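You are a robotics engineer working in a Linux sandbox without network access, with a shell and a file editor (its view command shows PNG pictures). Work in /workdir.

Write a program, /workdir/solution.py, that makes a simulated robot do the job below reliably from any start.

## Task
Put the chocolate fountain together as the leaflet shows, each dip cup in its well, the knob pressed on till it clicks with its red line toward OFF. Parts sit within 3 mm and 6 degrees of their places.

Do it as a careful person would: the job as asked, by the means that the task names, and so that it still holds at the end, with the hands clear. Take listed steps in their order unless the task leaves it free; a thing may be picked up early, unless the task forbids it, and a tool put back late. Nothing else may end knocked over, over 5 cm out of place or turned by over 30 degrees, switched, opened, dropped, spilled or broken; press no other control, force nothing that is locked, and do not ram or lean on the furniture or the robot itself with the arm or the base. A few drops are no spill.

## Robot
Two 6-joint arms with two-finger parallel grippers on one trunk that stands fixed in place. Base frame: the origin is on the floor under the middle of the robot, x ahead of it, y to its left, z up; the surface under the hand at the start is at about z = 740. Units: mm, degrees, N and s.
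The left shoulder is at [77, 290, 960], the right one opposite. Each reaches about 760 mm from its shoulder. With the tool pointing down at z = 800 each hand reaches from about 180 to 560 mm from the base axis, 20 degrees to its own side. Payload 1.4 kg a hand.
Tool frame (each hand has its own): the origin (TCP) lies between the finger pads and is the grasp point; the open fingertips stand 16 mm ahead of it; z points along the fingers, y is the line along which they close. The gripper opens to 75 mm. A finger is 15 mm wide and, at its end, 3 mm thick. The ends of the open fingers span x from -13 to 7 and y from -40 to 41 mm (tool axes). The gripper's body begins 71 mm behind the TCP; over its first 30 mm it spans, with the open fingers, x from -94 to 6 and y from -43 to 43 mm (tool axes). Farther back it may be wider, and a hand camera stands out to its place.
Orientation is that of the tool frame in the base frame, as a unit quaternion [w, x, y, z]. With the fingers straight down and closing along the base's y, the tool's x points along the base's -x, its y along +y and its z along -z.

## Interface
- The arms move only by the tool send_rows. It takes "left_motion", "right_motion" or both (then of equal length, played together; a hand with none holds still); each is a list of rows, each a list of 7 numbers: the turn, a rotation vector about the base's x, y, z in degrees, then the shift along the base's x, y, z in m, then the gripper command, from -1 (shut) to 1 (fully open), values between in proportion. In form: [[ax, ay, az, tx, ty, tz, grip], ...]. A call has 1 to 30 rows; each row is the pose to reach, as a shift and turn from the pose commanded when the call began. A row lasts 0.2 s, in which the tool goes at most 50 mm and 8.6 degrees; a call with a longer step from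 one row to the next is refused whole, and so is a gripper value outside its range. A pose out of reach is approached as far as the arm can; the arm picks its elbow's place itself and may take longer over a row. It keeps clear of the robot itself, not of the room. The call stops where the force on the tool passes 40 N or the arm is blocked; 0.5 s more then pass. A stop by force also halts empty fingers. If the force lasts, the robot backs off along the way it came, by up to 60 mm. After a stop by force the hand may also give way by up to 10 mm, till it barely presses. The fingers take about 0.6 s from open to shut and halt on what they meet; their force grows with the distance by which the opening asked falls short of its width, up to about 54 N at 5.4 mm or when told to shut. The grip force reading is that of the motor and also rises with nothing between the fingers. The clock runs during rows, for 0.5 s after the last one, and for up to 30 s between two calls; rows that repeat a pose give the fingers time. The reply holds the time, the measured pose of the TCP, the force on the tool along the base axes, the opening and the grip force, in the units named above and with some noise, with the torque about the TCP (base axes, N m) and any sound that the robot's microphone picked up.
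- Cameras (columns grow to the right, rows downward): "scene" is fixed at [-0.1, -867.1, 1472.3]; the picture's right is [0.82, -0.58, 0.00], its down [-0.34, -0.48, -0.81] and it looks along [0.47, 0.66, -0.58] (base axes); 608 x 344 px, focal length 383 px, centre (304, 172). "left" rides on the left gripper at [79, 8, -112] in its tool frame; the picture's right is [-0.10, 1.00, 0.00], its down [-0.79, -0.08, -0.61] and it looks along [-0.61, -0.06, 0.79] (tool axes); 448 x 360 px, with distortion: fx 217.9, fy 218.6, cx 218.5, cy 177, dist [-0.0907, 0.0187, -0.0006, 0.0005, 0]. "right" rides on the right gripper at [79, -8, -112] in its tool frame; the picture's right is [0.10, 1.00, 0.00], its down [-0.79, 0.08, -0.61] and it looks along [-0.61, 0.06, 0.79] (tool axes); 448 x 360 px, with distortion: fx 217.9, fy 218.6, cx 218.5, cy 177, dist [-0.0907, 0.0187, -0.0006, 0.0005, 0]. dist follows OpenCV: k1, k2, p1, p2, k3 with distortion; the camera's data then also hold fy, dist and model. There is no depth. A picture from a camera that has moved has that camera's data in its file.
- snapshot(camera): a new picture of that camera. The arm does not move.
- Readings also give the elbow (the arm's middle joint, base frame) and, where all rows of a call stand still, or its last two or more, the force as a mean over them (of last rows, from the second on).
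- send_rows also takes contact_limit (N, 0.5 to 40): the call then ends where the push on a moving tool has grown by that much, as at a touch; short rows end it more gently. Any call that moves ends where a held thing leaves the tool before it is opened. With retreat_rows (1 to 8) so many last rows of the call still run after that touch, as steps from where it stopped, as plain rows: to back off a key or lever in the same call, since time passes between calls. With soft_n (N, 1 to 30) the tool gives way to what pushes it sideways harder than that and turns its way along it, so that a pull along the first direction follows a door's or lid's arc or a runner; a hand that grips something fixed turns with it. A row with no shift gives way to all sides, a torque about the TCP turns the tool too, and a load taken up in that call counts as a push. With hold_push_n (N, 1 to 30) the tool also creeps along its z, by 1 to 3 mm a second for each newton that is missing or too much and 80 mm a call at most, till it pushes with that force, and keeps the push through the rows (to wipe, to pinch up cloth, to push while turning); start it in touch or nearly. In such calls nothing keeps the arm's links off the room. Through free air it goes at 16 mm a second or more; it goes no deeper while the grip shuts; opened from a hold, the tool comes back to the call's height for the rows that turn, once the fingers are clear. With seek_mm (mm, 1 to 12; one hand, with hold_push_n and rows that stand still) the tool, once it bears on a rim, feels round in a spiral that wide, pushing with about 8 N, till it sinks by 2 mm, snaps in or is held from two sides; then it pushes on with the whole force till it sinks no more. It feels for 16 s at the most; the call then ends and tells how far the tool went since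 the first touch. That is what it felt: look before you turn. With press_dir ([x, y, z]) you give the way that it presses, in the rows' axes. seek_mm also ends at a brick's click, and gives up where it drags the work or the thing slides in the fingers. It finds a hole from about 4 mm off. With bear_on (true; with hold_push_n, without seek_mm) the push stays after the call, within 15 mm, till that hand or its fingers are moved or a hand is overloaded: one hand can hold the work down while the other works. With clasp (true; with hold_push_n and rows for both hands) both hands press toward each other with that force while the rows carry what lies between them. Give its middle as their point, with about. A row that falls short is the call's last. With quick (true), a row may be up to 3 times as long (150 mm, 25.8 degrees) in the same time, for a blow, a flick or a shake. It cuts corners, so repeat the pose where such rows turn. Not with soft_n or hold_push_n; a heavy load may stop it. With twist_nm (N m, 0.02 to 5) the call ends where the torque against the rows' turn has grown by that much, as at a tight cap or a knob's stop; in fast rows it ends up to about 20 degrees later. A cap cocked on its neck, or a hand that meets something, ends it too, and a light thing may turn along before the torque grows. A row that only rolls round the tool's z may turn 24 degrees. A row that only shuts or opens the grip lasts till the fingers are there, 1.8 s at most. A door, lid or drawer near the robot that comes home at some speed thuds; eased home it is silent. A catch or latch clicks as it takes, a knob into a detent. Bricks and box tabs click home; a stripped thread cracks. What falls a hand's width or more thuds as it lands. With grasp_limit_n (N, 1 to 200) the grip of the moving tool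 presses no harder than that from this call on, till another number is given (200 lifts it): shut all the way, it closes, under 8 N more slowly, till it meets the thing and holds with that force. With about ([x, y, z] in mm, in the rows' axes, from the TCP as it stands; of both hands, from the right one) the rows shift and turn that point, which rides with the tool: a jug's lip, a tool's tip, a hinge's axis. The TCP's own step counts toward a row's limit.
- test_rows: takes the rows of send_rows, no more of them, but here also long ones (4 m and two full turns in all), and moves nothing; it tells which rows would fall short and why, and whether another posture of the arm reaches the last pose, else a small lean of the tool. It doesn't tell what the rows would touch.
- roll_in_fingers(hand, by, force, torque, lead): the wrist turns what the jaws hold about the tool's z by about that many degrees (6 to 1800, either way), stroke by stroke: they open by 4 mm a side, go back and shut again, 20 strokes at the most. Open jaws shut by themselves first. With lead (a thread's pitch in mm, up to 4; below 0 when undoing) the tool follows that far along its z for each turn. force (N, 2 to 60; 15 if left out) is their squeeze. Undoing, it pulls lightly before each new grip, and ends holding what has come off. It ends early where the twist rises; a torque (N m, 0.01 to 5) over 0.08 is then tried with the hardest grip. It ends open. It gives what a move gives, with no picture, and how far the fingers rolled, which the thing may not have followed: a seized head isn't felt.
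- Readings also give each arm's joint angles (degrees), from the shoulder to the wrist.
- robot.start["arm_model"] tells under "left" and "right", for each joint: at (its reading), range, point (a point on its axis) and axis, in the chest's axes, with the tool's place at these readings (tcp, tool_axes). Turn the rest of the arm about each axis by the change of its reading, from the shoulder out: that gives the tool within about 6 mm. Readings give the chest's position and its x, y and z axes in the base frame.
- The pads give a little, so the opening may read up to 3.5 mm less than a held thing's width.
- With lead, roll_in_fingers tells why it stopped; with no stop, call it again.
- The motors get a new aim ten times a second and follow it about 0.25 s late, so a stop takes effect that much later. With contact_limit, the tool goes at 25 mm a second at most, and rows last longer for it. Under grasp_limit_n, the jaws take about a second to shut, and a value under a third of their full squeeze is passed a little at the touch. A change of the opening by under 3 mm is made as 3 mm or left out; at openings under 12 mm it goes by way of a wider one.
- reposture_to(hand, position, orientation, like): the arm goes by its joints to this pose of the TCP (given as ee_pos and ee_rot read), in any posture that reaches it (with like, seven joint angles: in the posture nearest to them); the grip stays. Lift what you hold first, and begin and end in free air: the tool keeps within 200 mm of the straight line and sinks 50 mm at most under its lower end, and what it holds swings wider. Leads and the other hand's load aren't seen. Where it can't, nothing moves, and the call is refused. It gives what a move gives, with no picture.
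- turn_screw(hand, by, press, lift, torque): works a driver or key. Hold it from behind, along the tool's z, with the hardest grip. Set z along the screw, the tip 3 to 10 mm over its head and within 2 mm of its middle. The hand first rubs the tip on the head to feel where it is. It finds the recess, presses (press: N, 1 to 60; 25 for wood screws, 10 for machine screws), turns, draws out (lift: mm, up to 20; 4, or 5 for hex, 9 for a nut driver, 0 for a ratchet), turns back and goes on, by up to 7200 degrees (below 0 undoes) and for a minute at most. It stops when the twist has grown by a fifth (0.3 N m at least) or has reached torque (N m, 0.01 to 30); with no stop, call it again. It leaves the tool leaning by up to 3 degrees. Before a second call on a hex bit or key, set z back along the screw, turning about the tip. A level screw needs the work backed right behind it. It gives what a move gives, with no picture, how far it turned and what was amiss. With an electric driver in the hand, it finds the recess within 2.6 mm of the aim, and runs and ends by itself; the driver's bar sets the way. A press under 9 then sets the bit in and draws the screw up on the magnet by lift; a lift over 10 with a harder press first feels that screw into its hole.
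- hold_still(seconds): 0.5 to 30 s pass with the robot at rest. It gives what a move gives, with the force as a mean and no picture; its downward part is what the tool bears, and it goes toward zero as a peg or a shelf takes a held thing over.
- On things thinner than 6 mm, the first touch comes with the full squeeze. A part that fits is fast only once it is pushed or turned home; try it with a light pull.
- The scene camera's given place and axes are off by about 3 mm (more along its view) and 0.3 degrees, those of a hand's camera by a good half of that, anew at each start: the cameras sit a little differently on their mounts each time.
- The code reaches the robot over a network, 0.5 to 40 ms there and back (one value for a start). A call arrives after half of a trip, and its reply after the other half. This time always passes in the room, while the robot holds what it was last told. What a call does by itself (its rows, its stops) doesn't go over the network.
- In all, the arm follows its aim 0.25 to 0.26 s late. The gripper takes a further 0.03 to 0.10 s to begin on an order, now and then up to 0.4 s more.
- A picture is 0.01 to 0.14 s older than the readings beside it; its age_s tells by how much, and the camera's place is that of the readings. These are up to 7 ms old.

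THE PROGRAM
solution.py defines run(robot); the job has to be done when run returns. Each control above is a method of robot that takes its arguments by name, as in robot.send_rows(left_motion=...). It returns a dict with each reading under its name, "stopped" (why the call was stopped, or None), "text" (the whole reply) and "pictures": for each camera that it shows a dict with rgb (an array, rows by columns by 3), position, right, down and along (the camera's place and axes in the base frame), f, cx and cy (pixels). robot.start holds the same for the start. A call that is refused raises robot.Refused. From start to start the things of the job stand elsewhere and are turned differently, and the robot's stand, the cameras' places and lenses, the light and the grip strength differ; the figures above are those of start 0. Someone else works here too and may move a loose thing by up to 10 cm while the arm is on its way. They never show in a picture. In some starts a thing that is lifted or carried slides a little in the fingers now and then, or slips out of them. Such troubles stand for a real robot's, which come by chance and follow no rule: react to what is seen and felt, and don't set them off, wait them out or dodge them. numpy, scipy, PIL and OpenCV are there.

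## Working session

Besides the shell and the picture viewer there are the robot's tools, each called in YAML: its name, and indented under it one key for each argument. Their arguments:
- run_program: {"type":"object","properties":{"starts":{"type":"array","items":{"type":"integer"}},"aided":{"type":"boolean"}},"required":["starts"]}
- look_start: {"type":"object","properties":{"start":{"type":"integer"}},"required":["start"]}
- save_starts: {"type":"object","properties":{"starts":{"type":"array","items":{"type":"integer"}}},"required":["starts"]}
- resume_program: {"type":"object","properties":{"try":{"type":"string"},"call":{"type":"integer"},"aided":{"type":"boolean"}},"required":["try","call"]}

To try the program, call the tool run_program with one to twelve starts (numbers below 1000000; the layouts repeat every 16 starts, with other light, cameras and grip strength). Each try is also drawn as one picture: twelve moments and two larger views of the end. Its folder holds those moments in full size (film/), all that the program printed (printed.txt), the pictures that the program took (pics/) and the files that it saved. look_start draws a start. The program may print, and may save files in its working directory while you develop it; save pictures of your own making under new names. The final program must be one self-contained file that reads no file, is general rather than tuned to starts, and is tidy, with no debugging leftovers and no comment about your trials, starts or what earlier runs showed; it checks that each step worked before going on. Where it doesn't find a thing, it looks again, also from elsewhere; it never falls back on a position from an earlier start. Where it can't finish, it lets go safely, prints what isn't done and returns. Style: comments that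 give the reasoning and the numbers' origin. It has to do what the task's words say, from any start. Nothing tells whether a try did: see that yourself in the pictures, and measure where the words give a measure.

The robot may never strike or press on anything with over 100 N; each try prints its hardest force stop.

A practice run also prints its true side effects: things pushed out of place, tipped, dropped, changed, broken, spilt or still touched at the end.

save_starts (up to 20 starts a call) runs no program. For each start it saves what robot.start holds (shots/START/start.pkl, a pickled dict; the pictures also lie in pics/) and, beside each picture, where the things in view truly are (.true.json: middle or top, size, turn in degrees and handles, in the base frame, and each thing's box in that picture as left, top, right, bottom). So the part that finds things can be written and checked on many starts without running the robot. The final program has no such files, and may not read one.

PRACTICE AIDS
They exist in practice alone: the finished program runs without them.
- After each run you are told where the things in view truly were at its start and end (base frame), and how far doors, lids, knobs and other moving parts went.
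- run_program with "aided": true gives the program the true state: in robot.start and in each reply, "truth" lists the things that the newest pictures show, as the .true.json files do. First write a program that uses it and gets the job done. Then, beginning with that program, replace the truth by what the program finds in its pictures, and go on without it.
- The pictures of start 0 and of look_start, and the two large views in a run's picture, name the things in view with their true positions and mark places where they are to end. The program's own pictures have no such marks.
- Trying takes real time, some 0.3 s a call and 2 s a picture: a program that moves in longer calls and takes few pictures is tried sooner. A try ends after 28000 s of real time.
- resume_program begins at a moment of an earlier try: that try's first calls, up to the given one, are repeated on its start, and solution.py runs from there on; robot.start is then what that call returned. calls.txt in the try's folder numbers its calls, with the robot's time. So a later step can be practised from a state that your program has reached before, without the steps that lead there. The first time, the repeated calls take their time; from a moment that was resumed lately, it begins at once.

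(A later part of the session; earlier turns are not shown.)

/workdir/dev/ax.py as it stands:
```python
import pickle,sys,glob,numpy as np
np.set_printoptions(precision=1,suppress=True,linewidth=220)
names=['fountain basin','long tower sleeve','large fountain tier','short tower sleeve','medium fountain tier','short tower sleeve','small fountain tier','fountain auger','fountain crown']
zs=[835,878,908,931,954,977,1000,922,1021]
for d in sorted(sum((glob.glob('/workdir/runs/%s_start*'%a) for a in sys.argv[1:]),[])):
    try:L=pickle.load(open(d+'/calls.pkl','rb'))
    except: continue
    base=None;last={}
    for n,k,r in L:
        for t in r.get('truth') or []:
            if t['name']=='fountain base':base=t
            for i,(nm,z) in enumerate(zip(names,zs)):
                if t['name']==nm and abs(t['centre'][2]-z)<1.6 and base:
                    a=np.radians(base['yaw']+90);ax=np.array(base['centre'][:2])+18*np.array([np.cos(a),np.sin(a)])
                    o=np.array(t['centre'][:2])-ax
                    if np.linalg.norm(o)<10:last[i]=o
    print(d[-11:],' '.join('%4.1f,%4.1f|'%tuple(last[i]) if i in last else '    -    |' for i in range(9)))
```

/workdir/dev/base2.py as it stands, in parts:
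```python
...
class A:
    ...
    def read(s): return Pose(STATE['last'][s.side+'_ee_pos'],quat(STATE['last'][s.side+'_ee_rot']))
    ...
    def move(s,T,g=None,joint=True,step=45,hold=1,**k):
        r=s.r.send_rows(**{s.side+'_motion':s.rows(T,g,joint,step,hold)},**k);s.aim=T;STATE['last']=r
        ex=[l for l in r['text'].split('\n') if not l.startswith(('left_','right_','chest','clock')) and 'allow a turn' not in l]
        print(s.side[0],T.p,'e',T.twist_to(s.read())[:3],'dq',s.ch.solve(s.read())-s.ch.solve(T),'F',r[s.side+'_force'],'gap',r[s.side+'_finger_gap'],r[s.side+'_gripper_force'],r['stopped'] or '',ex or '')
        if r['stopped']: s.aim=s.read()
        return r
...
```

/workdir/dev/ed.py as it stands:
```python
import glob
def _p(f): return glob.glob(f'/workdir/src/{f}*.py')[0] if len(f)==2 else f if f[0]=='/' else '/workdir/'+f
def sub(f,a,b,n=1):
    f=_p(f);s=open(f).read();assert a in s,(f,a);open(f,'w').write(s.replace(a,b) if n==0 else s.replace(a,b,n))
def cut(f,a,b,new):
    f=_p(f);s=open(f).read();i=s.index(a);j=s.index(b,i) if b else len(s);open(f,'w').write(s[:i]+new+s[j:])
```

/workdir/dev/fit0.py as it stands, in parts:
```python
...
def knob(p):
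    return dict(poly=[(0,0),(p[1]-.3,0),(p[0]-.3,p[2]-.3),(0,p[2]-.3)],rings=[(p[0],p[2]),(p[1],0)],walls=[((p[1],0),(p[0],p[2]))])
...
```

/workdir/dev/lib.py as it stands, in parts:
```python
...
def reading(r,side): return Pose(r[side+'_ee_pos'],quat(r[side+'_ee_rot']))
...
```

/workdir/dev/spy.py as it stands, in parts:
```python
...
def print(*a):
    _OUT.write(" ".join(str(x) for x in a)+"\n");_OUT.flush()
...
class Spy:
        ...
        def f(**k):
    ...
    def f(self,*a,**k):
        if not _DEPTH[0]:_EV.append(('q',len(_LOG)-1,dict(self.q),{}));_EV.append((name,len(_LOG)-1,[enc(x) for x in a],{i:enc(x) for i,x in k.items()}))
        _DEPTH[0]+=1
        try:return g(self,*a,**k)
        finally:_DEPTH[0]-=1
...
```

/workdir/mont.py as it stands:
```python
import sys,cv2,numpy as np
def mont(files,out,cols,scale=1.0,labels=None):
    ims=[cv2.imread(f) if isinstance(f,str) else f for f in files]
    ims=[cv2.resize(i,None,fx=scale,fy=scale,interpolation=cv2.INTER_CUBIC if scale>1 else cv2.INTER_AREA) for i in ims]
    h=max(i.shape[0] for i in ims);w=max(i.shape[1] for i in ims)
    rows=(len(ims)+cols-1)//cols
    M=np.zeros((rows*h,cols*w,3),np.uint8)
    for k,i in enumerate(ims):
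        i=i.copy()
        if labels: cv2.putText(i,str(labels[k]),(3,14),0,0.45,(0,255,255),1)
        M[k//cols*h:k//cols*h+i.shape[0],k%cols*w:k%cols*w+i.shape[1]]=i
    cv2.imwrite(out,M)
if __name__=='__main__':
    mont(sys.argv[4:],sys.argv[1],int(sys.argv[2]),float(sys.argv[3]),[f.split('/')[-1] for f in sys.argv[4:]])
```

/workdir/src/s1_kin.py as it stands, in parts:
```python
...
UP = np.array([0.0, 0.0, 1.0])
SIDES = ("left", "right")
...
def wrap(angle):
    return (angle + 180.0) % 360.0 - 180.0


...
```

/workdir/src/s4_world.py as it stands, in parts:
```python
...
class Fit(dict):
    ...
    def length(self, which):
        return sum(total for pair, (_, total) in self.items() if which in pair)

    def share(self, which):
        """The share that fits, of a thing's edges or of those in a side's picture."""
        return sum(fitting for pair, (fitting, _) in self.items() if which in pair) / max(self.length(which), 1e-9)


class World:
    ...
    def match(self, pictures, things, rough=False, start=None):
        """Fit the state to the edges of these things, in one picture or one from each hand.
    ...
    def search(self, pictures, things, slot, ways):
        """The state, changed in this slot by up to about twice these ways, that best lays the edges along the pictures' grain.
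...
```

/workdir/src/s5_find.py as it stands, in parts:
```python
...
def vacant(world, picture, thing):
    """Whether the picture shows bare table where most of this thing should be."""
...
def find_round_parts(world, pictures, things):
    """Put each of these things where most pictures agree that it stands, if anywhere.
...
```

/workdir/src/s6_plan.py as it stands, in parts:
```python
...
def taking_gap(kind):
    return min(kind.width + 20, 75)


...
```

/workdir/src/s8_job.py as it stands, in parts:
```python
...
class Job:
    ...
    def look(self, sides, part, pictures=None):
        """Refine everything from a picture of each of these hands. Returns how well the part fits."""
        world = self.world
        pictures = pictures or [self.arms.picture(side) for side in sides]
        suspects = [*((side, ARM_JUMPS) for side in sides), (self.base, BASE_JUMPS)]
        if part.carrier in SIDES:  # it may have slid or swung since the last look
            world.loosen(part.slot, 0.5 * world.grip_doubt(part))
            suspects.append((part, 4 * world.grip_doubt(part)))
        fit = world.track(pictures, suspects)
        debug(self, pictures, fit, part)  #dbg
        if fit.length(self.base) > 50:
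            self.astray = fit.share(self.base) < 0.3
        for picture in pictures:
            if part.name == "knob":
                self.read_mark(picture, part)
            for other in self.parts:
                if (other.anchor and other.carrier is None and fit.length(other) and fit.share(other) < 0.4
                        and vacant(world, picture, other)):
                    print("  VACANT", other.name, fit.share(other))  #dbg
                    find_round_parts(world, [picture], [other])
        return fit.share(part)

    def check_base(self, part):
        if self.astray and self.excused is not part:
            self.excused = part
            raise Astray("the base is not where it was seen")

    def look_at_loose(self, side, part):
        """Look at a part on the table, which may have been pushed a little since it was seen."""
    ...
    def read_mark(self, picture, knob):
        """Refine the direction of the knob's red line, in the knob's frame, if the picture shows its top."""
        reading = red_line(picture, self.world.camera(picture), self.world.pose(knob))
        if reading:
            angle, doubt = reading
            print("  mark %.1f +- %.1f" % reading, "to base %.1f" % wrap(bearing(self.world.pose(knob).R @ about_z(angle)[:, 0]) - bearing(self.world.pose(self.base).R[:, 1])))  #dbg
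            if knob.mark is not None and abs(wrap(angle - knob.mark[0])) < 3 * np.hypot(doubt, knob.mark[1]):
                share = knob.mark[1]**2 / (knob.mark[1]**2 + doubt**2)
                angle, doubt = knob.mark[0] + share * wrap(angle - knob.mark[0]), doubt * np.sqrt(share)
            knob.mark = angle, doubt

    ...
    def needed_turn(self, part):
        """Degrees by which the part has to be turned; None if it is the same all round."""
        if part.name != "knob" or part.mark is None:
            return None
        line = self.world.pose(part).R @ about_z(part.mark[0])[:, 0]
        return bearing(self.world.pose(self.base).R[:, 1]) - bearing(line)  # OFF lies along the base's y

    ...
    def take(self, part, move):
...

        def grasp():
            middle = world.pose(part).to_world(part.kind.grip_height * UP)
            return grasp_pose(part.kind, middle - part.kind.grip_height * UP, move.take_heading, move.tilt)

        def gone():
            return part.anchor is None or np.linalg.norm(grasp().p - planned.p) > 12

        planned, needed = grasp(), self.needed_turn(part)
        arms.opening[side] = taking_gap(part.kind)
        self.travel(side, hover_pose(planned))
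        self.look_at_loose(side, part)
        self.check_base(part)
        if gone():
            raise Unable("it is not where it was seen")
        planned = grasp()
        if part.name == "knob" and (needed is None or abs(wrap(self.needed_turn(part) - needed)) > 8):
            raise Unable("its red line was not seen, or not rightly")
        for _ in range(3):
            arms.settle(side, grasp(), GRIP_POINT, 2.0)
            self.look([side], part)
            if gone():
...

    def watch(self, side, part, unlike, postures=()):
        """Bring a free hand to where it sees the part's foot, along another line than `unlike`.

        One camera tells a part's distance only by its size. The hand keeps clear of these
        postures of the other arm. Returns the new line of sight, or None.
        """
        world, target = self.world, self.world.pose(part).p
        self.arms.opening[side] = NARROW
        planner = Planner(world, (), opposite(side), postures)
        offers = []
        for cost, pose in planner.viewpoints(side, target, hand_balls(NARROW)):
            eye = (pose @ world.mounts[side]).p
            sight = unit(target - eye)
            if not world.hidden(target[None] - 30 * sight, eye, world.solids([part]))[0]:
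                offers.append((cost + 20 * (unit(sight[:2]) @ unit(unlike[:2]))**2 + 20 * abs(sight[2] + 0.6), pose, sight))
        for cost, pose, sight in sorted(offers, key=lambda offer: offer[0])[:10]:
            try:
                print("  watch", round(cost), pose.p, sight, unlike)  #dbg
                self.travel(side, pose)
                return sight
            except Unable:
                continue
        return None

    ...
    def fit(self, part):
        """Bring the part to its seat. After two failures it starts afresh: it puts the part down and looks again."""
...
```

```bash
cd /workdir/dev; export OMP_NUM_THREADS=1 OPENBLAS_NUM_THREADS=1; python3 sm.py 036; python3 ax.py 036; python3 z26.py 036; sed -n '/^@ 0/,/^@ 1/p' ../runs/036_start70/out.txt | grep -v -E "stroke|line|jump" | sed -e 's/rest.*| \(.*\)nudge.*seat/\1 seat/' | cut -c1-150
```

```text
036_start66: 440 calls 667s | knob yaw -1.0 base moved [0. 0.] 0 | off: []
  knob: 4 strokes
  basin: STOP stopped in row 6 (left hand): the held thing left the t; UNABLE the arm was stopped on its way; DROPPED from [429.8 367.5 817.4] [([421.0, 383.0, 769.0], 0); MISSING ['basin']
  small tier: 5 dips
036_start67: 438 calls 664s | knob yaw 1.0 base moved [0. 0.] 0 | off: []
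  knob: 22 strokes
  small tier: 3 dips
036_start69: 394 calls 563s | knob yaw 1.0 base moved [0. 0.] 0 | off: []
  knob: 7 strokes
  pink cup: 3 dips; 3 downs
036_start70: 415 calls 616s | knob yaw 7.0 base moved [0. 0.] 0 | off: []
  knob: 13 strokes
  yellow cup: 3 dips; 3 downs
  auger: 21 sinks
036_start72: 426 calls 656s | knob yaw -1.0 base moved [0. 0.] 0 | off: []
  knob: 7 strokes
  large tier: UNABLE the fingers did not close on it; MISSING ['large tier']
  small tier: 4 dips
036_start73: 435 calls 646s | knob yaw -1.0 base moved [0. 0.] 0 | off: []
  knob: 21 strokes
  teal cup: VACANT teal cup 0.2020658954664424; UNABLE it has gone from between the fingers; MISSING ['teal cup']
  purple cup: 2 downs
  crown: 2 downs
036_start74: 357 calls 536s | knob yaw 0.0 base moved [0. 0.] 0 | off: []
  knob: 7 strokes
036_start76: 414 calls 575s | knob yaw -1.0 base moved [0. 0.] 0 | off: ['crown [-1 -2  0] t0']
  knob: 6 strokes
  pink cup: VACANT pink cup 0.02379951435063809; UNABLE it has gone from between the fingers
  short sleeve: 5 dips
  auger: 24 sinks
036_start66  0.0, 0.0|  0.0,-1.0|  0.0,-1.0|  1.0,-1.0|  1.0,-1.0|  1.0,-1.0|  1.0,-2.0|  1.0,-1.0|  0.0,-2.0|
036_start67 -1.0,-0.1| -1.0,-0.1|  0.0,-0.1|  0.0,-0.1|  0.0,-0.1|  0.0,-0.1|  1.0, 0.9| -1.0,-0.1|  1.0, 0.9|
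036_start69  0.0, 0.0|  0.0, 0.0|  0.0, 0.0|  0.0, 0.0|  1.0, 0.0|  1.0, 0.0|  1.0, 0.0|  1.0, 1.0|  1.0, 0.0|
036_start70  1.0, 0.3|  1.0,-0.7|  1.0,-0.7|  1.0,-0.7|  1.0,-0.7| -0.0,-1.7| -0.0,-1.7| -0.0,-0.7| -1.0,-1.7|
036_start72  1.0, 0.3|  1.0, 0.3|  1.0, 0.3|  1.0, 0.3|  1.0, 0.3|  1.0, 0.3|  2.0, 0.3|  2.0, 0.3|  2.0, 0.3|
036_start73  0.0, 0.3|  0.0, 0.3|  0.0, 0.3|  0.0, 0.3|  1.0, 0.3|  1.0, 0.3|  1.0,-0.7|  0.0, 1.3|  1.0,-0.7|
036_start74  0.0, 0.7|  0.0, 0.7|  0.0,-0.3|  0.0, 0.7|  0.0, 0.7|  0.0,-0.3|  0.0,-0.3|  1.0, 0.7|  0.0,-1.3|
036_start76  0.0,-0.4|  0.0,-1.4|  0.0,-1.4|  0.0,-1.4| -1.0,-1.4| -1.0,-1.4| -1.0,-1.4|  1.0,-1.4| -1.0,-2.4|
ahead,left: before dip | after dip | down | err before | err down | err down (world)
 cup 26 [-0.2  0.  -0.5  0.   0.3  0.1 -0.6 -0.1 -0.  -0.2  0.1 -0.2] [0.9 0.6 0.8 0.6 0.8 0.5 0.7 0.5 0.9 0.5 0.7 0.7]
   6 8 [-0.2  0.1  0.3  0.6  0.6  0.2  0.7  0.2  0.6  0.3  0.7  0. ] [1.  0.5 0.4 0.8 0.3 0.3 0.5 0.4 0.7 0.3 0.6 0.6]
   7 6 [-0.8 -0.1 -0.4  0.3  0.1 -0.1 -0.6  0.3 -0.3  0.4 -0.1  0.4] [0.4 0.4 0.3 0.6 0.3 0.3 0.5 0.3 0.5 0.6 0.5 0.6]
   8 7 [0.3 0.1 0.1 0.4 0.6 0.3 0.2 0.4 0.3 0.4 0.3 0.4] [0.4 0.6 0.5 0.9 0.4 0.2 0.5 0.6 0.7 0.5 0.6 0.6]
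  10 7 [ 0.   0.4  0.4  0.4  0.2  0.4 -0.4  0.  -0.4  0.  -0.5  0.1] [0.5 0.7 0.5 0.7 0.6 0.2 0.8 0.6 0.6 0.7 0.4 0.8]
  13 7 [-0.3  0.  -0.1 -0.   0.3  0.1  0.4  0.4  0.2  0.6 -0.   1.1] [0.5 0.2 0.5 0.5 0.4 0.5 1.2 1.  1.5 1.  1.3 0.9]
   5 7 [-1.8  0.1 -1.3 -0.2 -0.8  0.2 -1.1  0.1 -0.6  0.  -0.4  0.2] [0.7 0.3 0.2 0.3 0.4 0.3 0.5 0.5 0.5 0.5 0.4 0.7]
   9 7 [-0.9  0.2  0.1  0.1  0.1  0.3 -0.1  0.3 -0.3  0.1 -0.3  0. ] [0.5 0.4 0.6 0.5 0.6 0.4 0.3 0.8 0.4 0.4 0.4 0.4]
  11 5 [-1.1 -0.3 -0.1  0.   0.3 -0.  -1.8  0.5 -1.9  0.4 -1.9 -0.5] [0.8 0.3 0.7 0.1 0.5 0.2 1.3 0.3 1.  0.4 0.8 0.7]
@ 0 call 19
knob 19.0
  direct 96.5 take [18.6 14.3] leave [101.8  90.9]
  plan 96.5 left [ 43.5 256.5  -4.7] None
  sightings [(array([-4.8, -5.8,  0. ]), np.float64(0.95))]
  #21 l0.84 base 0.95 knob 0.84/36  seat [245.2 148.5 -26.5] lean 0.0 | err [ 2.4  1.6 -0.3] tilt 0 yaw -95 
  mark 174.1 +- 2.5 to base -97.6
  settle 1 [0.7 0.4 1.7] [-0.1  0.2  0.1]
  #23 l0.82 base 0.83 knob 0.91/25  seat [244.9 148.5 -26.5] lean 0.0 | err [ 2.2  1.5 -0.3] tilt 0 yaw -95 
  settle 1 [ 0.3  0.2 -0.4] [-0.  0. -0.]
  gap 21.1 56.1
  local [-0.3 -0.1 -0.3] [-0.7  0.  -0.7]
  #27 l0.79 base 0.79 knob 0.65/22  seat [246.4 149.7  -3.6] lean 0.5 | err [ 0.5  3.9 -0.4] tilt 1 yaw -94 
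  JUMP
  #30 l0.80 base 0.82 knob 0.56/13  seat [ 2.   1.2 22.8] lean 0.9 | err [-3.4 -0.8 -1. ] tilt 0 yaw 4 
  JUMP
  #32 l0.77 base 0.76 knob 0.83/12  seat [ 0.2  0.7 17.4] lean 0.4 | err [-4.  -0.4 -1.4] tilt 1 yaw 5 
  JUMP
  #48 l0.63 base 0.63 knob 0.00/0  seat [-1.   2.6  0.7] lean 0.7 | err [-1.1  3.4 -1.1] tilt 1 yaw 6 
  down [ 1.1 -2.6  0.7] [7.8, -4.5, -1.4]
  press 8 [-0.5 -1.9 -3.3] [0.4, -0.3, 7.6]
  press 14 [-3.4 -1.  -6.4] [-0.3, 0.3, 12.8]
  [51] {'heard': 'snap'}
  press 20 [ -6.    0.1 -11.3] [2.9, -1.3, 17.4]
  JUMP
  #53 l0.59 base 0.59 knob 0.00/0  seat [-1.5  1.1 -0.6] lean 1.4 | err [-1.5  1.8 -0.4] tilt 0 yaw 7 
  check 0.57 [-2.2  0.6  2.1] 2.5
  #56 l0.87 base 0.86 knob 0.00/0  seat [-0.  0.  0.] lean 0.0 | err [-0.2  0.8  0.2] tilt 0 yaw 7 
@ 1 call 56
```

```bash
cd /workdir/dev; cat > z27.py <<'E'
from lib import *
import re
for d in sorted(sum((glob.glob('../runs/%s_*'%a) for a in sys.argv[1:]),[])):
    t=open(d+'/out.txt').read();b=re.split(r'^@ ',t,flags=re.M)
    if len(b)<3:continue
    b=b[1];pl=re.findall(r'plan \S+ (\w+) \[([^\]]*)\]',b)[-1];ev=re.findall(r'yaw (-?\d+)|mark \S+ \+- (\S+) to base (\S+)|  (gap|stroke|down|press|check)',b);s='';y=None;last=''
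    for a,dd,tb,k in ev:
        if a:y=int(a);s+=' %d'%y if abs(y)<12 else ''
        elif dd:s+=' m%.1f(%s)'%(wrap(float(tb)-y),dd) if y is not None else ''
        elif k!=last:s+=' '+k[0].upper();last=k
    print(d[-11:],pl[0][0],pl[1].split()[0],s)
E
python3 z27.py 033 035 036; sed -n '/^def red_line/,$p' ../src/s5_find.py
```

```text
033_start34 r 30.9  m-0.1(2.8) G m1.5(3.0) m-1.7(1.6) m-1.5(3.2) m5.2(3.3) -1 -1 m0.7(3.4) S -1 m0.9(3.4) D P -3 m2.8(3.4) C -3
033_start37 r 21.8  m3.5(1.3) m-0.9(1.9) G m1.8(2.0) -1 m-0.3(2.0) -1 m0.2(2.0) S -1 m-0.5(2.1) D P -1 m1.6(2.1) C -1 m3.0(1.3)
033_start38 l 43.3  m1.3(2.6) G -1 0 S 0 D P 2 C 2
033_start42 r 21.6  2 m1.4(1.3) 2 m-1.0(1.9) G 2 m2.5(1.9) -1 m-3.8(1.9) 0 m-2.6(1.9) S 0 m-0.5(1.9) D P 0 m-1.4(1.9) C 0 m0.3(1.3)
033_start43 l 0.  m-0.7(1.0) m-1.2(0.8) G m-1.5(0.9) 1 m-0.5(0.9) 1 m-1.0(0.9) S 5 m-1.2(0.9) 1 m-0.5(0.9) 1 m-0.9(0.9) 1 m-1.0(0.9) 1 m-1.2(0.9) 1 m-0.8(0.9) 1 m-1.0(0.9) 1 m-1.5(0.9) 1 m-1.4(0.9) D P 0 m-0.9(0.9) C 0 m-0.1(1.0)
033_start44 r 32.2  m-0.7(1.6) m-0.4(3.6) G m2.7(3.5) 0 0 S 0 m1.4(3.7) D P -1 m1.5(3.7) C -1 m-3.4(1.6)
033_start45 l 0.1  m3.0(0.9) m0.0(0.9) G m0.2(0.9) -1 m-0.3(0.9) 0 m-0.7(0.9) S 0 m-1.6(0.9) D P -1 m-0.8(0.9) C -1 m0.0(0.9)
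033_start47 r 21.6  m0.9(1.2) m0.1(1.8) G m1.0(1.8) -1 -1 m-4.4(1.9) S 1 D P 1 C 1 m-2.1(1.2)
035_start43 l 0.  m-0.1(1.0) m-0.8(0.8) G m-0.7(0.9) 0 m-0.6(0.9) 1 m-1.2(0.9) S 1 m-1.2(0.9) D P 0 m-0.8(0.9) C 0 m0.6(1.0)
035_start46 l 22.  m-1.5(1.2) m-0.2(1.9) G m6.6(1.9) -7 m-1.6(1.9) 1 m-0.2(1.9) S 1 m-0.7(2.0) D P 1 m-0.2(2.0) C 1 m-2.1(1.3)
035_start47 r 21.9  m0.2(1.2) m0.8(1.9) G m-2.2(1.8) 0 0 m-5.5(1.9) S 2 D P 2 C 2
035_start64 r 22.  m0.4(1.3) m1.0(1.8) G m2.4(1.9) -3 m-0.8(1.9) -2 m-0.9(1.9) S -1 m-0.6(1.9) D P -2 m-1.2(1.9) C -2 m-1.8(1.2)
035_start65 l 14.9  m0.0(1.1) m-0.1(1.4) G m1.7(1.3) -1 m-0.3(1.4) -1 m0.1(1.4) S -1 m0.5(1.4) D P -1 m0.7(1.4) C -1 m-0.2(1.1)
035_start67 r 27.8  m-0.9(1.4) m1.2(2.5) G m3.4(2.5) 0 0 m2.8(2.6) S 0 m-0.6(2.6) D P 0 C 0 m-1.8(1.4)
035_start68 r 22.3  m1.0(1.3) m0.3(1.9) G m-4.2(2.0) 1 m0.5(2.0) 1 m0.6(2.0) S 1 m1.2(2.0) D P 1 m0.8(2.0) C 1 m-0.3(1.2)
035_start71 r 21.3  m2.7(1.2) m2.3(1.8) G m8.2(1.8) -5 m-4.3(1.8) 5 m-2.9(1.8) 4 m-3.9(1.8) S 4 m-5.4(1.9) D P 3 m-1.7(1.9) C 3 m1.8(1.2)
036_start66 r 29.9  m-0.3(2.7) G m-0.8(2.8) m2.7(1.6) m-1.1(3.0) m3.7(3.0) -2 m-0.2(3.0) -1 m-2.8(3.0) -1 m-1.2(3.1) S 0 m0.2(3.1) D P -1 m-1.4(3.1) C -1 m-0.8(1.5)
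036_start67 r 27.8  m-0.6(1.4) m-1.0(2.5) G m3.6(2.6) 0 1 m-0.9(2.6) 1 m-1.1(2.6) 1 m-1.9(2.6) S 5 m-0.7(2.7) 1 m0.2(2.8) 1 m-0.3(2.8) 1 m-1.0(2.8) D P 1 m1.0(2.9) C 1 m-0.5(1.4)
036_start69 r 22.1  m0.3(1.3) m0.8(1.9) G m0.8(1.9) -1 m-1.0(1.9) 0 m-1.9(1.9) S 0 m-2.0(1.9) D P 1 m-2.0(2.0) C 1
036_start70 l 43.5  m-2.6(2.5) G 4 5 S 6 D P 7 C 7
036_start72 l 22.1  -7 m2.8(1.3) -7 m1.4(1.9) G -6 m-1.3(1.9) -1 m-0.9(1.9) 0 m-0.2(1.9) S 0 m-0.1(1.9) D P -1 m1.0(1.9) C -1 m3.2(1.3)
036_start73 l 26.7  m2.4(1.3) m1.4(2.6) m2.1(2.5) G m0.6(2.5) -1 -1 m2.0(2.5) S 3 m0.9(2.6) -1 m1.4(2.6) -1 m-0.8(2.7) -1 m-0.1(2.7) D P -1 m4.6(2.7) C -1 m-0.1(1.4)
036_start74 r 22.1  2 m0.4(1.3) 2 m0.1(1.9) G 2 m4.9(1.9) -1 m-1.3(1.9) -1 m-1.5(1.9) S 0 m-1.8(1.9) D P 0 m0.4(2.0) C 0 m-0.9(1.3)
036_start76 r 32.4  m-0.7(1.6) m-1.7(3.5) G m-5.1(3.6) 0 0 S 0 D P -1 C -1 m-3.1(1.6)
def red_line(picture, camera, knob):
    """The direction of the knob's red line in the knob's frame, and its doubt (degrees). None if unseen.

    The line runs from the middle of the top to its rim. It is drawn in all directions,
    and a little off the middle, and compared with the redness of the top's pixels.
    From 200 mm straight above that is good to about half a degree.
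    """
    top = knob @ Pose(UP * RED_LINE_Z)
    elevation, distance = unit(top.to_local(camera.p))[2], np.linalg.norm(camera.p - top.p)
    rim = picture.project(camera, top.to_world([about_z(angle)[:, 0] * 11.0 for angle in range(0, 360, 15)]))
    mask = cv2.fillConvexPoly(np.zeros_like(picture.free), np.round(rim * 16).astype(np.int32), 1, shift=4)
    if elevation < 0.35 or len(rows) < 30 or not picture.shows(picture.project(camera, top.p)):
        return None
    rgb = picture.rgb[rows, columns].astype(float)
    red = (rgb[:, 0] * np.median(rgb[:, 1] / (rgb[:, 0] + 1)) - rgb[:, 1]) / (rgb[:, 0] + 10)
    red = unit(red.clip(-0.2 * red.max()) - red.clip(-0.2 * red.max()).mean())
    stroke = np.array(list(itertools.product(np.linspace(1.3, 8.7, 11), (-0.55, 0.0, 0.55), [0.0])))

    def likeness(guess):
        pixels = picture.project(camera, top.to_world(stroke @ about_z(guess[0]).T + [*guess[1:], 0]))
        drawn = np.exp(-cdist(np.c_[columns, rows], pixels, "sqeuclidean") / (2 * 0.65**2)).sum(1)
        return unit(drawn - drawn.mean()) @ red

    first = max(itertools.product(range(0, 360, 15), (-1.2, 0, 1.2), (-1.2, 0, 1.2)), key=likeness)
    fit = minimize(lambda guess: (guess[1:]**2).sum() * 0.0003 - likeness(guess), first, method="Nelder-Mead",
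                   options={"initial_simplex": first + np.r_[[[0, 0, 0]], np.diag([4, 0.4, 0.4])], "xatol": 0.03})
    print("  line", fit.x, round(-fit.fun, 2), round(elevation, 2))  #dbg
    return (fit.x[0], 0.6 / elevation**2 * max(1.0, distance / 200)**2) if -fit.fun > 0.65 else None
```

```bash
cd /workdir; f() { sed -n "/^@ $2 /,/^@ $(($2+1)) /p" runs/$1/out.txt | grep -v -E "stroke|  line|jump|direct" | sed -e 's/rest.*| \(.*\)nudge.*seat/\1 seat/' -e 's/  */ /g' | cut -c1-140; }; f 036_start72 7 | head -14; echo; f 036_start69 2 | tail -16; echo;  f 036_start70 4 | tail -16; echo; f 036_start73 13 | tail -12
```

```text
@ 7 call 190
large tier 327.8
 plan 14.0 left [ 41. 5.3 336.9] None
 sightings [(array([0.8, 0.7, 0. ]), np.float64(0.92))]
 #192 l0.88 base 0.00 large 0.88/143 seat [ 149.5 256.5 -152. ] lean 0.0 | err [-0. 0.6 -0. ] tilt 0 
 settle 1 [-0.3 -0. 2. ] [ 0. 0.4 -0.2]
 #194 l0.24 base 0.00 large 0.24/134 seat [ 149.6 256.5 -152. ] lean 0.0 | err [-51.5 -26.3 -0. ] tilt 0 
 settle 2 [-0.1 0.4 -0.5] [-0.1 0.2 0.3]
 gap 0.0 44.4
 UNABLE the fingers did not close on it
large tier 342.8
 MISSING ['large tier']
large 0.39
 plan 19.9 left [ 53.9 7.2 336.8] None

 watch 132 [400.7 161.6 870.2] [ 0.4 -0.9 -0.3] [ 1. 0.9 -0.5]
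 #90 l0.75 r0.81 base 0.75 pink c 0.92/54 seat [1.6 1.5 9.9] lean 2.0 | err [-1.2 -0.2 1.4] tilt 2 
 #93 l0.74 r0.80 base 0.76 pink c 0.93/80 seat [-1.7 0.9 16.2] lean 0.5 | err [-0.7 -0.7 0.7] tilt 0 
 #96 l0.75 r0.82 base 0.77 pink c 0.90/82 seat [ 0.1 0.9 17. ] lean 0.2 | err [-0.9 -0.8 1.5] tilt 0 
 dip [ 0.6 -0.4] [ 1.2 -0.7 16.5] [-0.2 1.1 9.9] [8.5, 7.2, -0.7]
 #101 l0.75 r0.82 base 0.76 pink c 0.79/55 seat [1.1 0.6 9.5] lean 0.8 | err [-1.1 0.6 1. ] tilt 2 
 down [1.1 0.6 9.5] [3.3, 3.0, 4.5]
 #104 l0.75 r0.83 base 0.75 pink c 0.88/81 seat [-1.7 -2.6 13.5] lean 0.9 | err [-0.9 -0.1 1. ] tilt 2 
 #107 l0.76 r0.82 base 0.74 pink c 0.95/80 seat [-2.1 -1.4 16. ] lean 0.8 | err [-1. -0.9 0.5] tilt 1 
 #110 l0.76 r0.83 base 0.77 pink c 0.93/82 seat [-1. -0.1 16.8] lean 0.5 | err [-0.9 -0.7 0.3] tilt 0 
 dip [-1.5 -1.6] [-1.7 -0.2 17.6] [-1.2 -2. 8.4] [-1.1, -1.8, 0.4]
 #115 l0.77 r0.82 base 0.74 pink c 0.98/45 seat [-0.3 -0.9 1.2] lean 0.5 | err [-0.4 -0.8 0.7] tilt 1 
 down [-0.3 -0.9 1.2] [-2.0, -1.4, -0.1]
 check 0.89 [ 0.4 -0.7 1.2] 0.6
 #118 r0.84 base 0.87 pink c 0.84/44 seat [0.3 0.2 0.2] lean 0.1 | err [-0.7 0.4 0.7] tilt 0 
@ 3 call 118

 JUMP
 #138 l0.74 r0.80 base 0.79 yellow 0.87/46 seat [ 1.3 1.6 11.3] lean 0.7 | err [1.2 0.6 1.8] tilt 3 
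 #141 l0.72 r0.76 base 0.79 yellow 0.80/71 seat [ 1.7 1.1 14.1] lean 1.8 | err [1.1 0.8 0.6] tilt 3 
 #144 l0.71 r0.73 base 0.77 yellow 0.72/71 seat [ 1.5 -0.2 14.2] lean 0.9 | err [1.3 0.6 0.7] tilt 2 
 dip [ 0.4 -0.6] [-0.9 -1.5 14.3] [ 1.2 -0.1 10.3] [-3.2, -2.3, 1.4]
 #149 l0.68 r0.76 base 0.79 yellow 0.83/44 seat [-1.4 -1.1 10.6] lean 0.2 | err [0.8 0.9 1.1] tilt 1 
 down [ 1.3 1.2 10.6] [-1.9, -1.0, 2.2]
 JUMP
 #152 l0.69 r0.74 base 0.80 yellow 0.74/71 seat [ 1.2 0.8 13.5] lean 0.8 | err [1. 0.7 1. ] tilt 2 
 #155 l0.71 r0.72 base 0.79 yellow 0.85/71 seat [ 1.2 -1.5 16.7] lean 1.0 | err [1. 0.4 0.2] tilt 1 
 dip [-1.9 -1.1] [-1.3 -1.7 16.9] [-0.9 -1.3 10.5] [-1.3, -0.8, 0.7]
 #160 l0.71 r0.69 base 0.72 yellow 0.86/36 seat [-0.2 0.3 3.3] lean 0.4 | err [1.1 1.5 0.8] tilt 1 
 down [ 0.2 -0.3 3.3] [-1.8, -1.7, 0.2]
 check 0.83 [-1.6 1.4 0.6] 1.7
 #163 r0.73 base 0.75 yellow 0.76/44 seat [ 0.3 -0.9 0.4] lean 0.2 | err [0.4 0.1 0.9] tilt 0 
@ 5 call 163

 #414 l0.83 base 0.00 crown 0.90/84 seat [-2.3 -0.4 27.3] lean 0.0 | err [-2.3 1.3 1.3] tilt 2 
 dip [ 0. -0.] [-0.4 -0.4 26.6] [-0. -0.2 13.8] [2.5, -2.1, 0.6]
 #418 l0.81 base 0.00 crown 0.88/84 seat [-0.4 -1.9 9.7] lean 1.8 | err [-2.8 1. 0.7] tilt 3 
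 down [-0.4 -1.9 9.7] [2.6, -2.3, 2.5]
 watch 23 [ 484.1 -228.7 1069. ] [ 0.6 0.8 -0.1] [ 1.1 -0.9 0.2]
 #421 l0.82 r0.81 base 0.00 crown 0.84/127 seat [ 0.3 -2.3 9.9] lean 1.8 | err [-2. 0.7 0.9] tilt 3 
 #424 l0.83 r0.74 base 0.00 crown 0.81/122 seat [-1.4 0.1 27.3] lean 0.5 | err [-1.6 0.9 0.3] tilt 2 
 dip [-0.3 -0.6] [-1. 0.3 26.1] [-0. 0.2 12.3] [3.3, -2.5, 0.7]
 #429 l0.79 r0.81 base 0.00 crown 0.81/122 seat [-0.8 -0.1 1. ] lean 0.2 | err [-1.9 0.6 1. ] tilt 1 
 down [-0.8 -0.1 1. ] [1.1, -0.3, -0.6]
 check 0.91 [ 0.5 -0.7 0. ] 0.3
 #432 l0.85 base 0.00 crown 0.92/109 seat [ 0.2 -0.3 0.2] lean 0.2 | err [-0.8 0.3 0.2] tilt 0 
```

```bash
cd /workdir/dev; cat > z28.py <<'E'
import re,glob,sys
o=[]
for d in sorted(sum((glob.glob('../runs/%s_*'%a) for a in sys.argv[1:]),[])):
    L=[l for l in open(d+'/out.txt') if re.match(r'  (#|settle|sightings|gap|plan)',l)];hov=None
    for a,b in zip(L,L[1:]):
        m=re.search(r'\| (\S+ ?\S?) +([\d.]+)/(\d+)',b)
        if m and a.startswith(('  sightings','  plan')):hov=float(m[2])
        if m and a.startswith('  settle'):o.append((float(m[2]),int(m[3]),hov,m[1],d[-11:]))
print(len(o));print(sorted(o)[:14]);print(sorted(o,key=lambda a:a[1])[:5]);print(sorted(o,key=lambda a:a[2])[:6])
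E
python3 z28.py 029 033 035 036
```

```text
420
[(0.02, 77, 0.92, 'pink c', '036_start76'), (0.08, 66, 0.06, 'auger', '033_start42'), (0.08, 67, 0.06, 'auger', '033_start42'), (0.08, 102, 0.9, 'short ', '029_start40'), (0.09, 66, 0.05, 'auger', '033_start42'), (0.09, 66, 0.06, 'auger', '033_start42'), (0.09, 67, 0.06, 'auger', '033_start42'), (0.09, 75, 0.99, 'yellow', '029_start37'), (0.09, 76, 0.84, 'pink c', '033_start47'), (0.1, 67, 0.07, 'auger', '033_start42'), (0.1, 68, 0.05, 'auger', '033_start42'), (0.1, 76, 0.84, 'pink c', '033_start47'), (0.11, 66, 0.05, 'auger', '033_start42'), (0.11, 67, 0.06, 'auger', '033_start42')]
[(0.59, 14, 0.48, 'knob', '029_start38'), (0.44, 24, 0.42, 'auger', '029_start39'), (0.96, 25, 0.97, 'teal c', '029_start39'), (0.91, 25, 0.84, 'knob', '036_start70'), (0.16, 26, 0.31, 'auger', '033_start42')]
[(0.11, 66, 0.05, 'auger', '033_start42'), (0.09, 66, 0.05, 'auger', '033_start42'), (0.11, 68, 0.05, 'auger', '033_start42'), (0.1, 68, 0.05, 'auger', '033_start42'), (0.08, 67, 0.06, 'auger', '033_start42'), (0.09, 67, 0.06, 'auger', '033_start42')]
```

```bash
cd /workdir/dev; sed -i '$d' z28.py; echo 'print([a for a in sorted(o) if a[4]!="033_start42" and .11<a[0]<.62])' >> z28.py; python3 z28.py 029 033 035 036
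```

```text
[(0.12, 76, 0.9, 'purple', '035_start64'), (0.2, 74, 0.95, 'teal c', '036_start73'), (0.24, 134, 0.88, 'large ', '036_start72'), (0.44, 24, 0.42, 'auger', '029_start39'), (0.46, 45, 0.41, 'knob', '029_start38'), (0.54, 99, 0.46, 'short ', '036_start74'), (0.59, 14, 0.48, 'knob', '029_start38'), (0.59, 93, 0.89, 'short ', '036_start70'), (0.59, 135, 0.77, 'large ', '029_start41'), (0.6, 222, 0.8, 'basin', '036_start76'), (0.6, 224, 0.83, 'basin', '033_start38'), (0.61, 72, 0.74, 'teal c', '029_start34'), (0.61, 76, 0.94, 'teal c', '029_start35')]
```

```bash
cd /workdir/dev; grep -n "= self.look(\|self.look(.*) *[<>]" ../src/s8*; python3 - <<'E'
from ed import *
sub('s8','''        """Refine everything from a picture of each of these hands. Returns how well the part fits."""''','''        """Refine everything from a picture of each of these hands, and notice loose parts that are gone."""''')
cut('s8','''        for picture in pictures:
            if part.name == "knob":''','    def check_base','''        # A standing part fits by 0.4 or more. Of others than the one in work, bare table must show as well.
        misfit = fit.length(part) > 30 and fit.share(part) < 0.3
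        if misfit and part.carrier is world["holder"]:
            part.anchor = part.carrier = None
        for picture in pictures:
            for other in self.parts:
                if other.anchor and other.carrier is None and (other is part and misfit or fit.length(other)
                                                               and fit.share(other) < 0.4 and vacant(world, picture, other)):
                    print("  VACANT", other.name, fit.share(other))  #dbg
                    find_round_parts(world, [picture], [other])
            if part.name == "knob" and part.anchor:
                self.read_mark(picture, part)

''')
sub('s8','''            angle, doubt = reading
''','''            angle, doubt = reading[0], reading[1] * (2.5 if knob.carrier in SIDES else 1.0)  # the fingers shade it
''')
sub('s8','''    def watch(self, side, part, unlike, postures=()):
        """Bring a free hand to where it sees the part's foot, along another line than `unlike`.
''','''    def watch(self, side, part, unlike=UP, postures=(), slope=0.6):
        """Bring a free hand to where it sees the part's foot, about so steeply and along another line than `unlike`.
''')
sub('s8','20 * abs(sight[2] + 0.6)','20 * abs(sight[2] + slope) / (1.1 - slope) / 2')
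sub('s8','''        planned, needed = grasp(), self.needed_turn(part)
        arms.opening[side] = taking_gap(part.kind)
''','''        planned, needed = grasp(), self.needed_turn(part)
        if part.name == "knob" and move.tilt > 15:  # its line reads best from straight above
            self.watch(side, part, slope=1.0)
            self.look_at_loose(side, part)
        arms.opening[side] = taking_gap(part.kind)
''')
E
grep -n "^def unit" -A3 ../src/s1*; grep -n "def watch" -A24 ../src/s8*
```

```text
40:def unit(vectors):
41-    return vectors / (np.linalg.norm(vectors, axis=-1, keepdims=True) + 1e-12)
42-
43-
366:    def watch(self, side, part, unlike=UP, postures=(), slope=0.6):
367-        """Bring a free hand to where it sees the part's foot, about so steeply and along another line than `unlike`.
368-
369-        One camera tells a part's distance only by its size. The hand keeps clear of these
370-        postures of the other arm. Returns the new line of sight, or None.
371-        """
372-        world, target = self.world, self.world.pose(part).p
373-        self.arms.opening[side] = NARROW
374-        planner = Planner(world, (), opposite(side), postures)
375-        offers = []
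376-        for cost, pose in planner.viewpoints(side, target, hand_balls(NARROW)):
377-            eye = (pose @ world.mounts[side]).p
378-            sight = unit(target - eye)
379-            if not world.hidden(target[None] - 30 * sight, eye, world.solids([part]))[0]:
380-                offers.append((cost + 20 * (unit(sight[:2]) @ unit(unlike[:2]))**2 + 20 * abs(sight[2] + slope) / (1.1 - slope) / 2, pose, sight))
381-        for cost, pose, sight in sorted(offers, key=lambda offer: offer[0])[:10]:
382-            try:
383-                print("  watch", round(cost), pose.p, sight, unlike)  #dbg
384-                self.travel(side, pose)
385-                return sight
386-            except Unable:
387-                continue
388-        return None
389-
390-    def off_seat(self, part):
```

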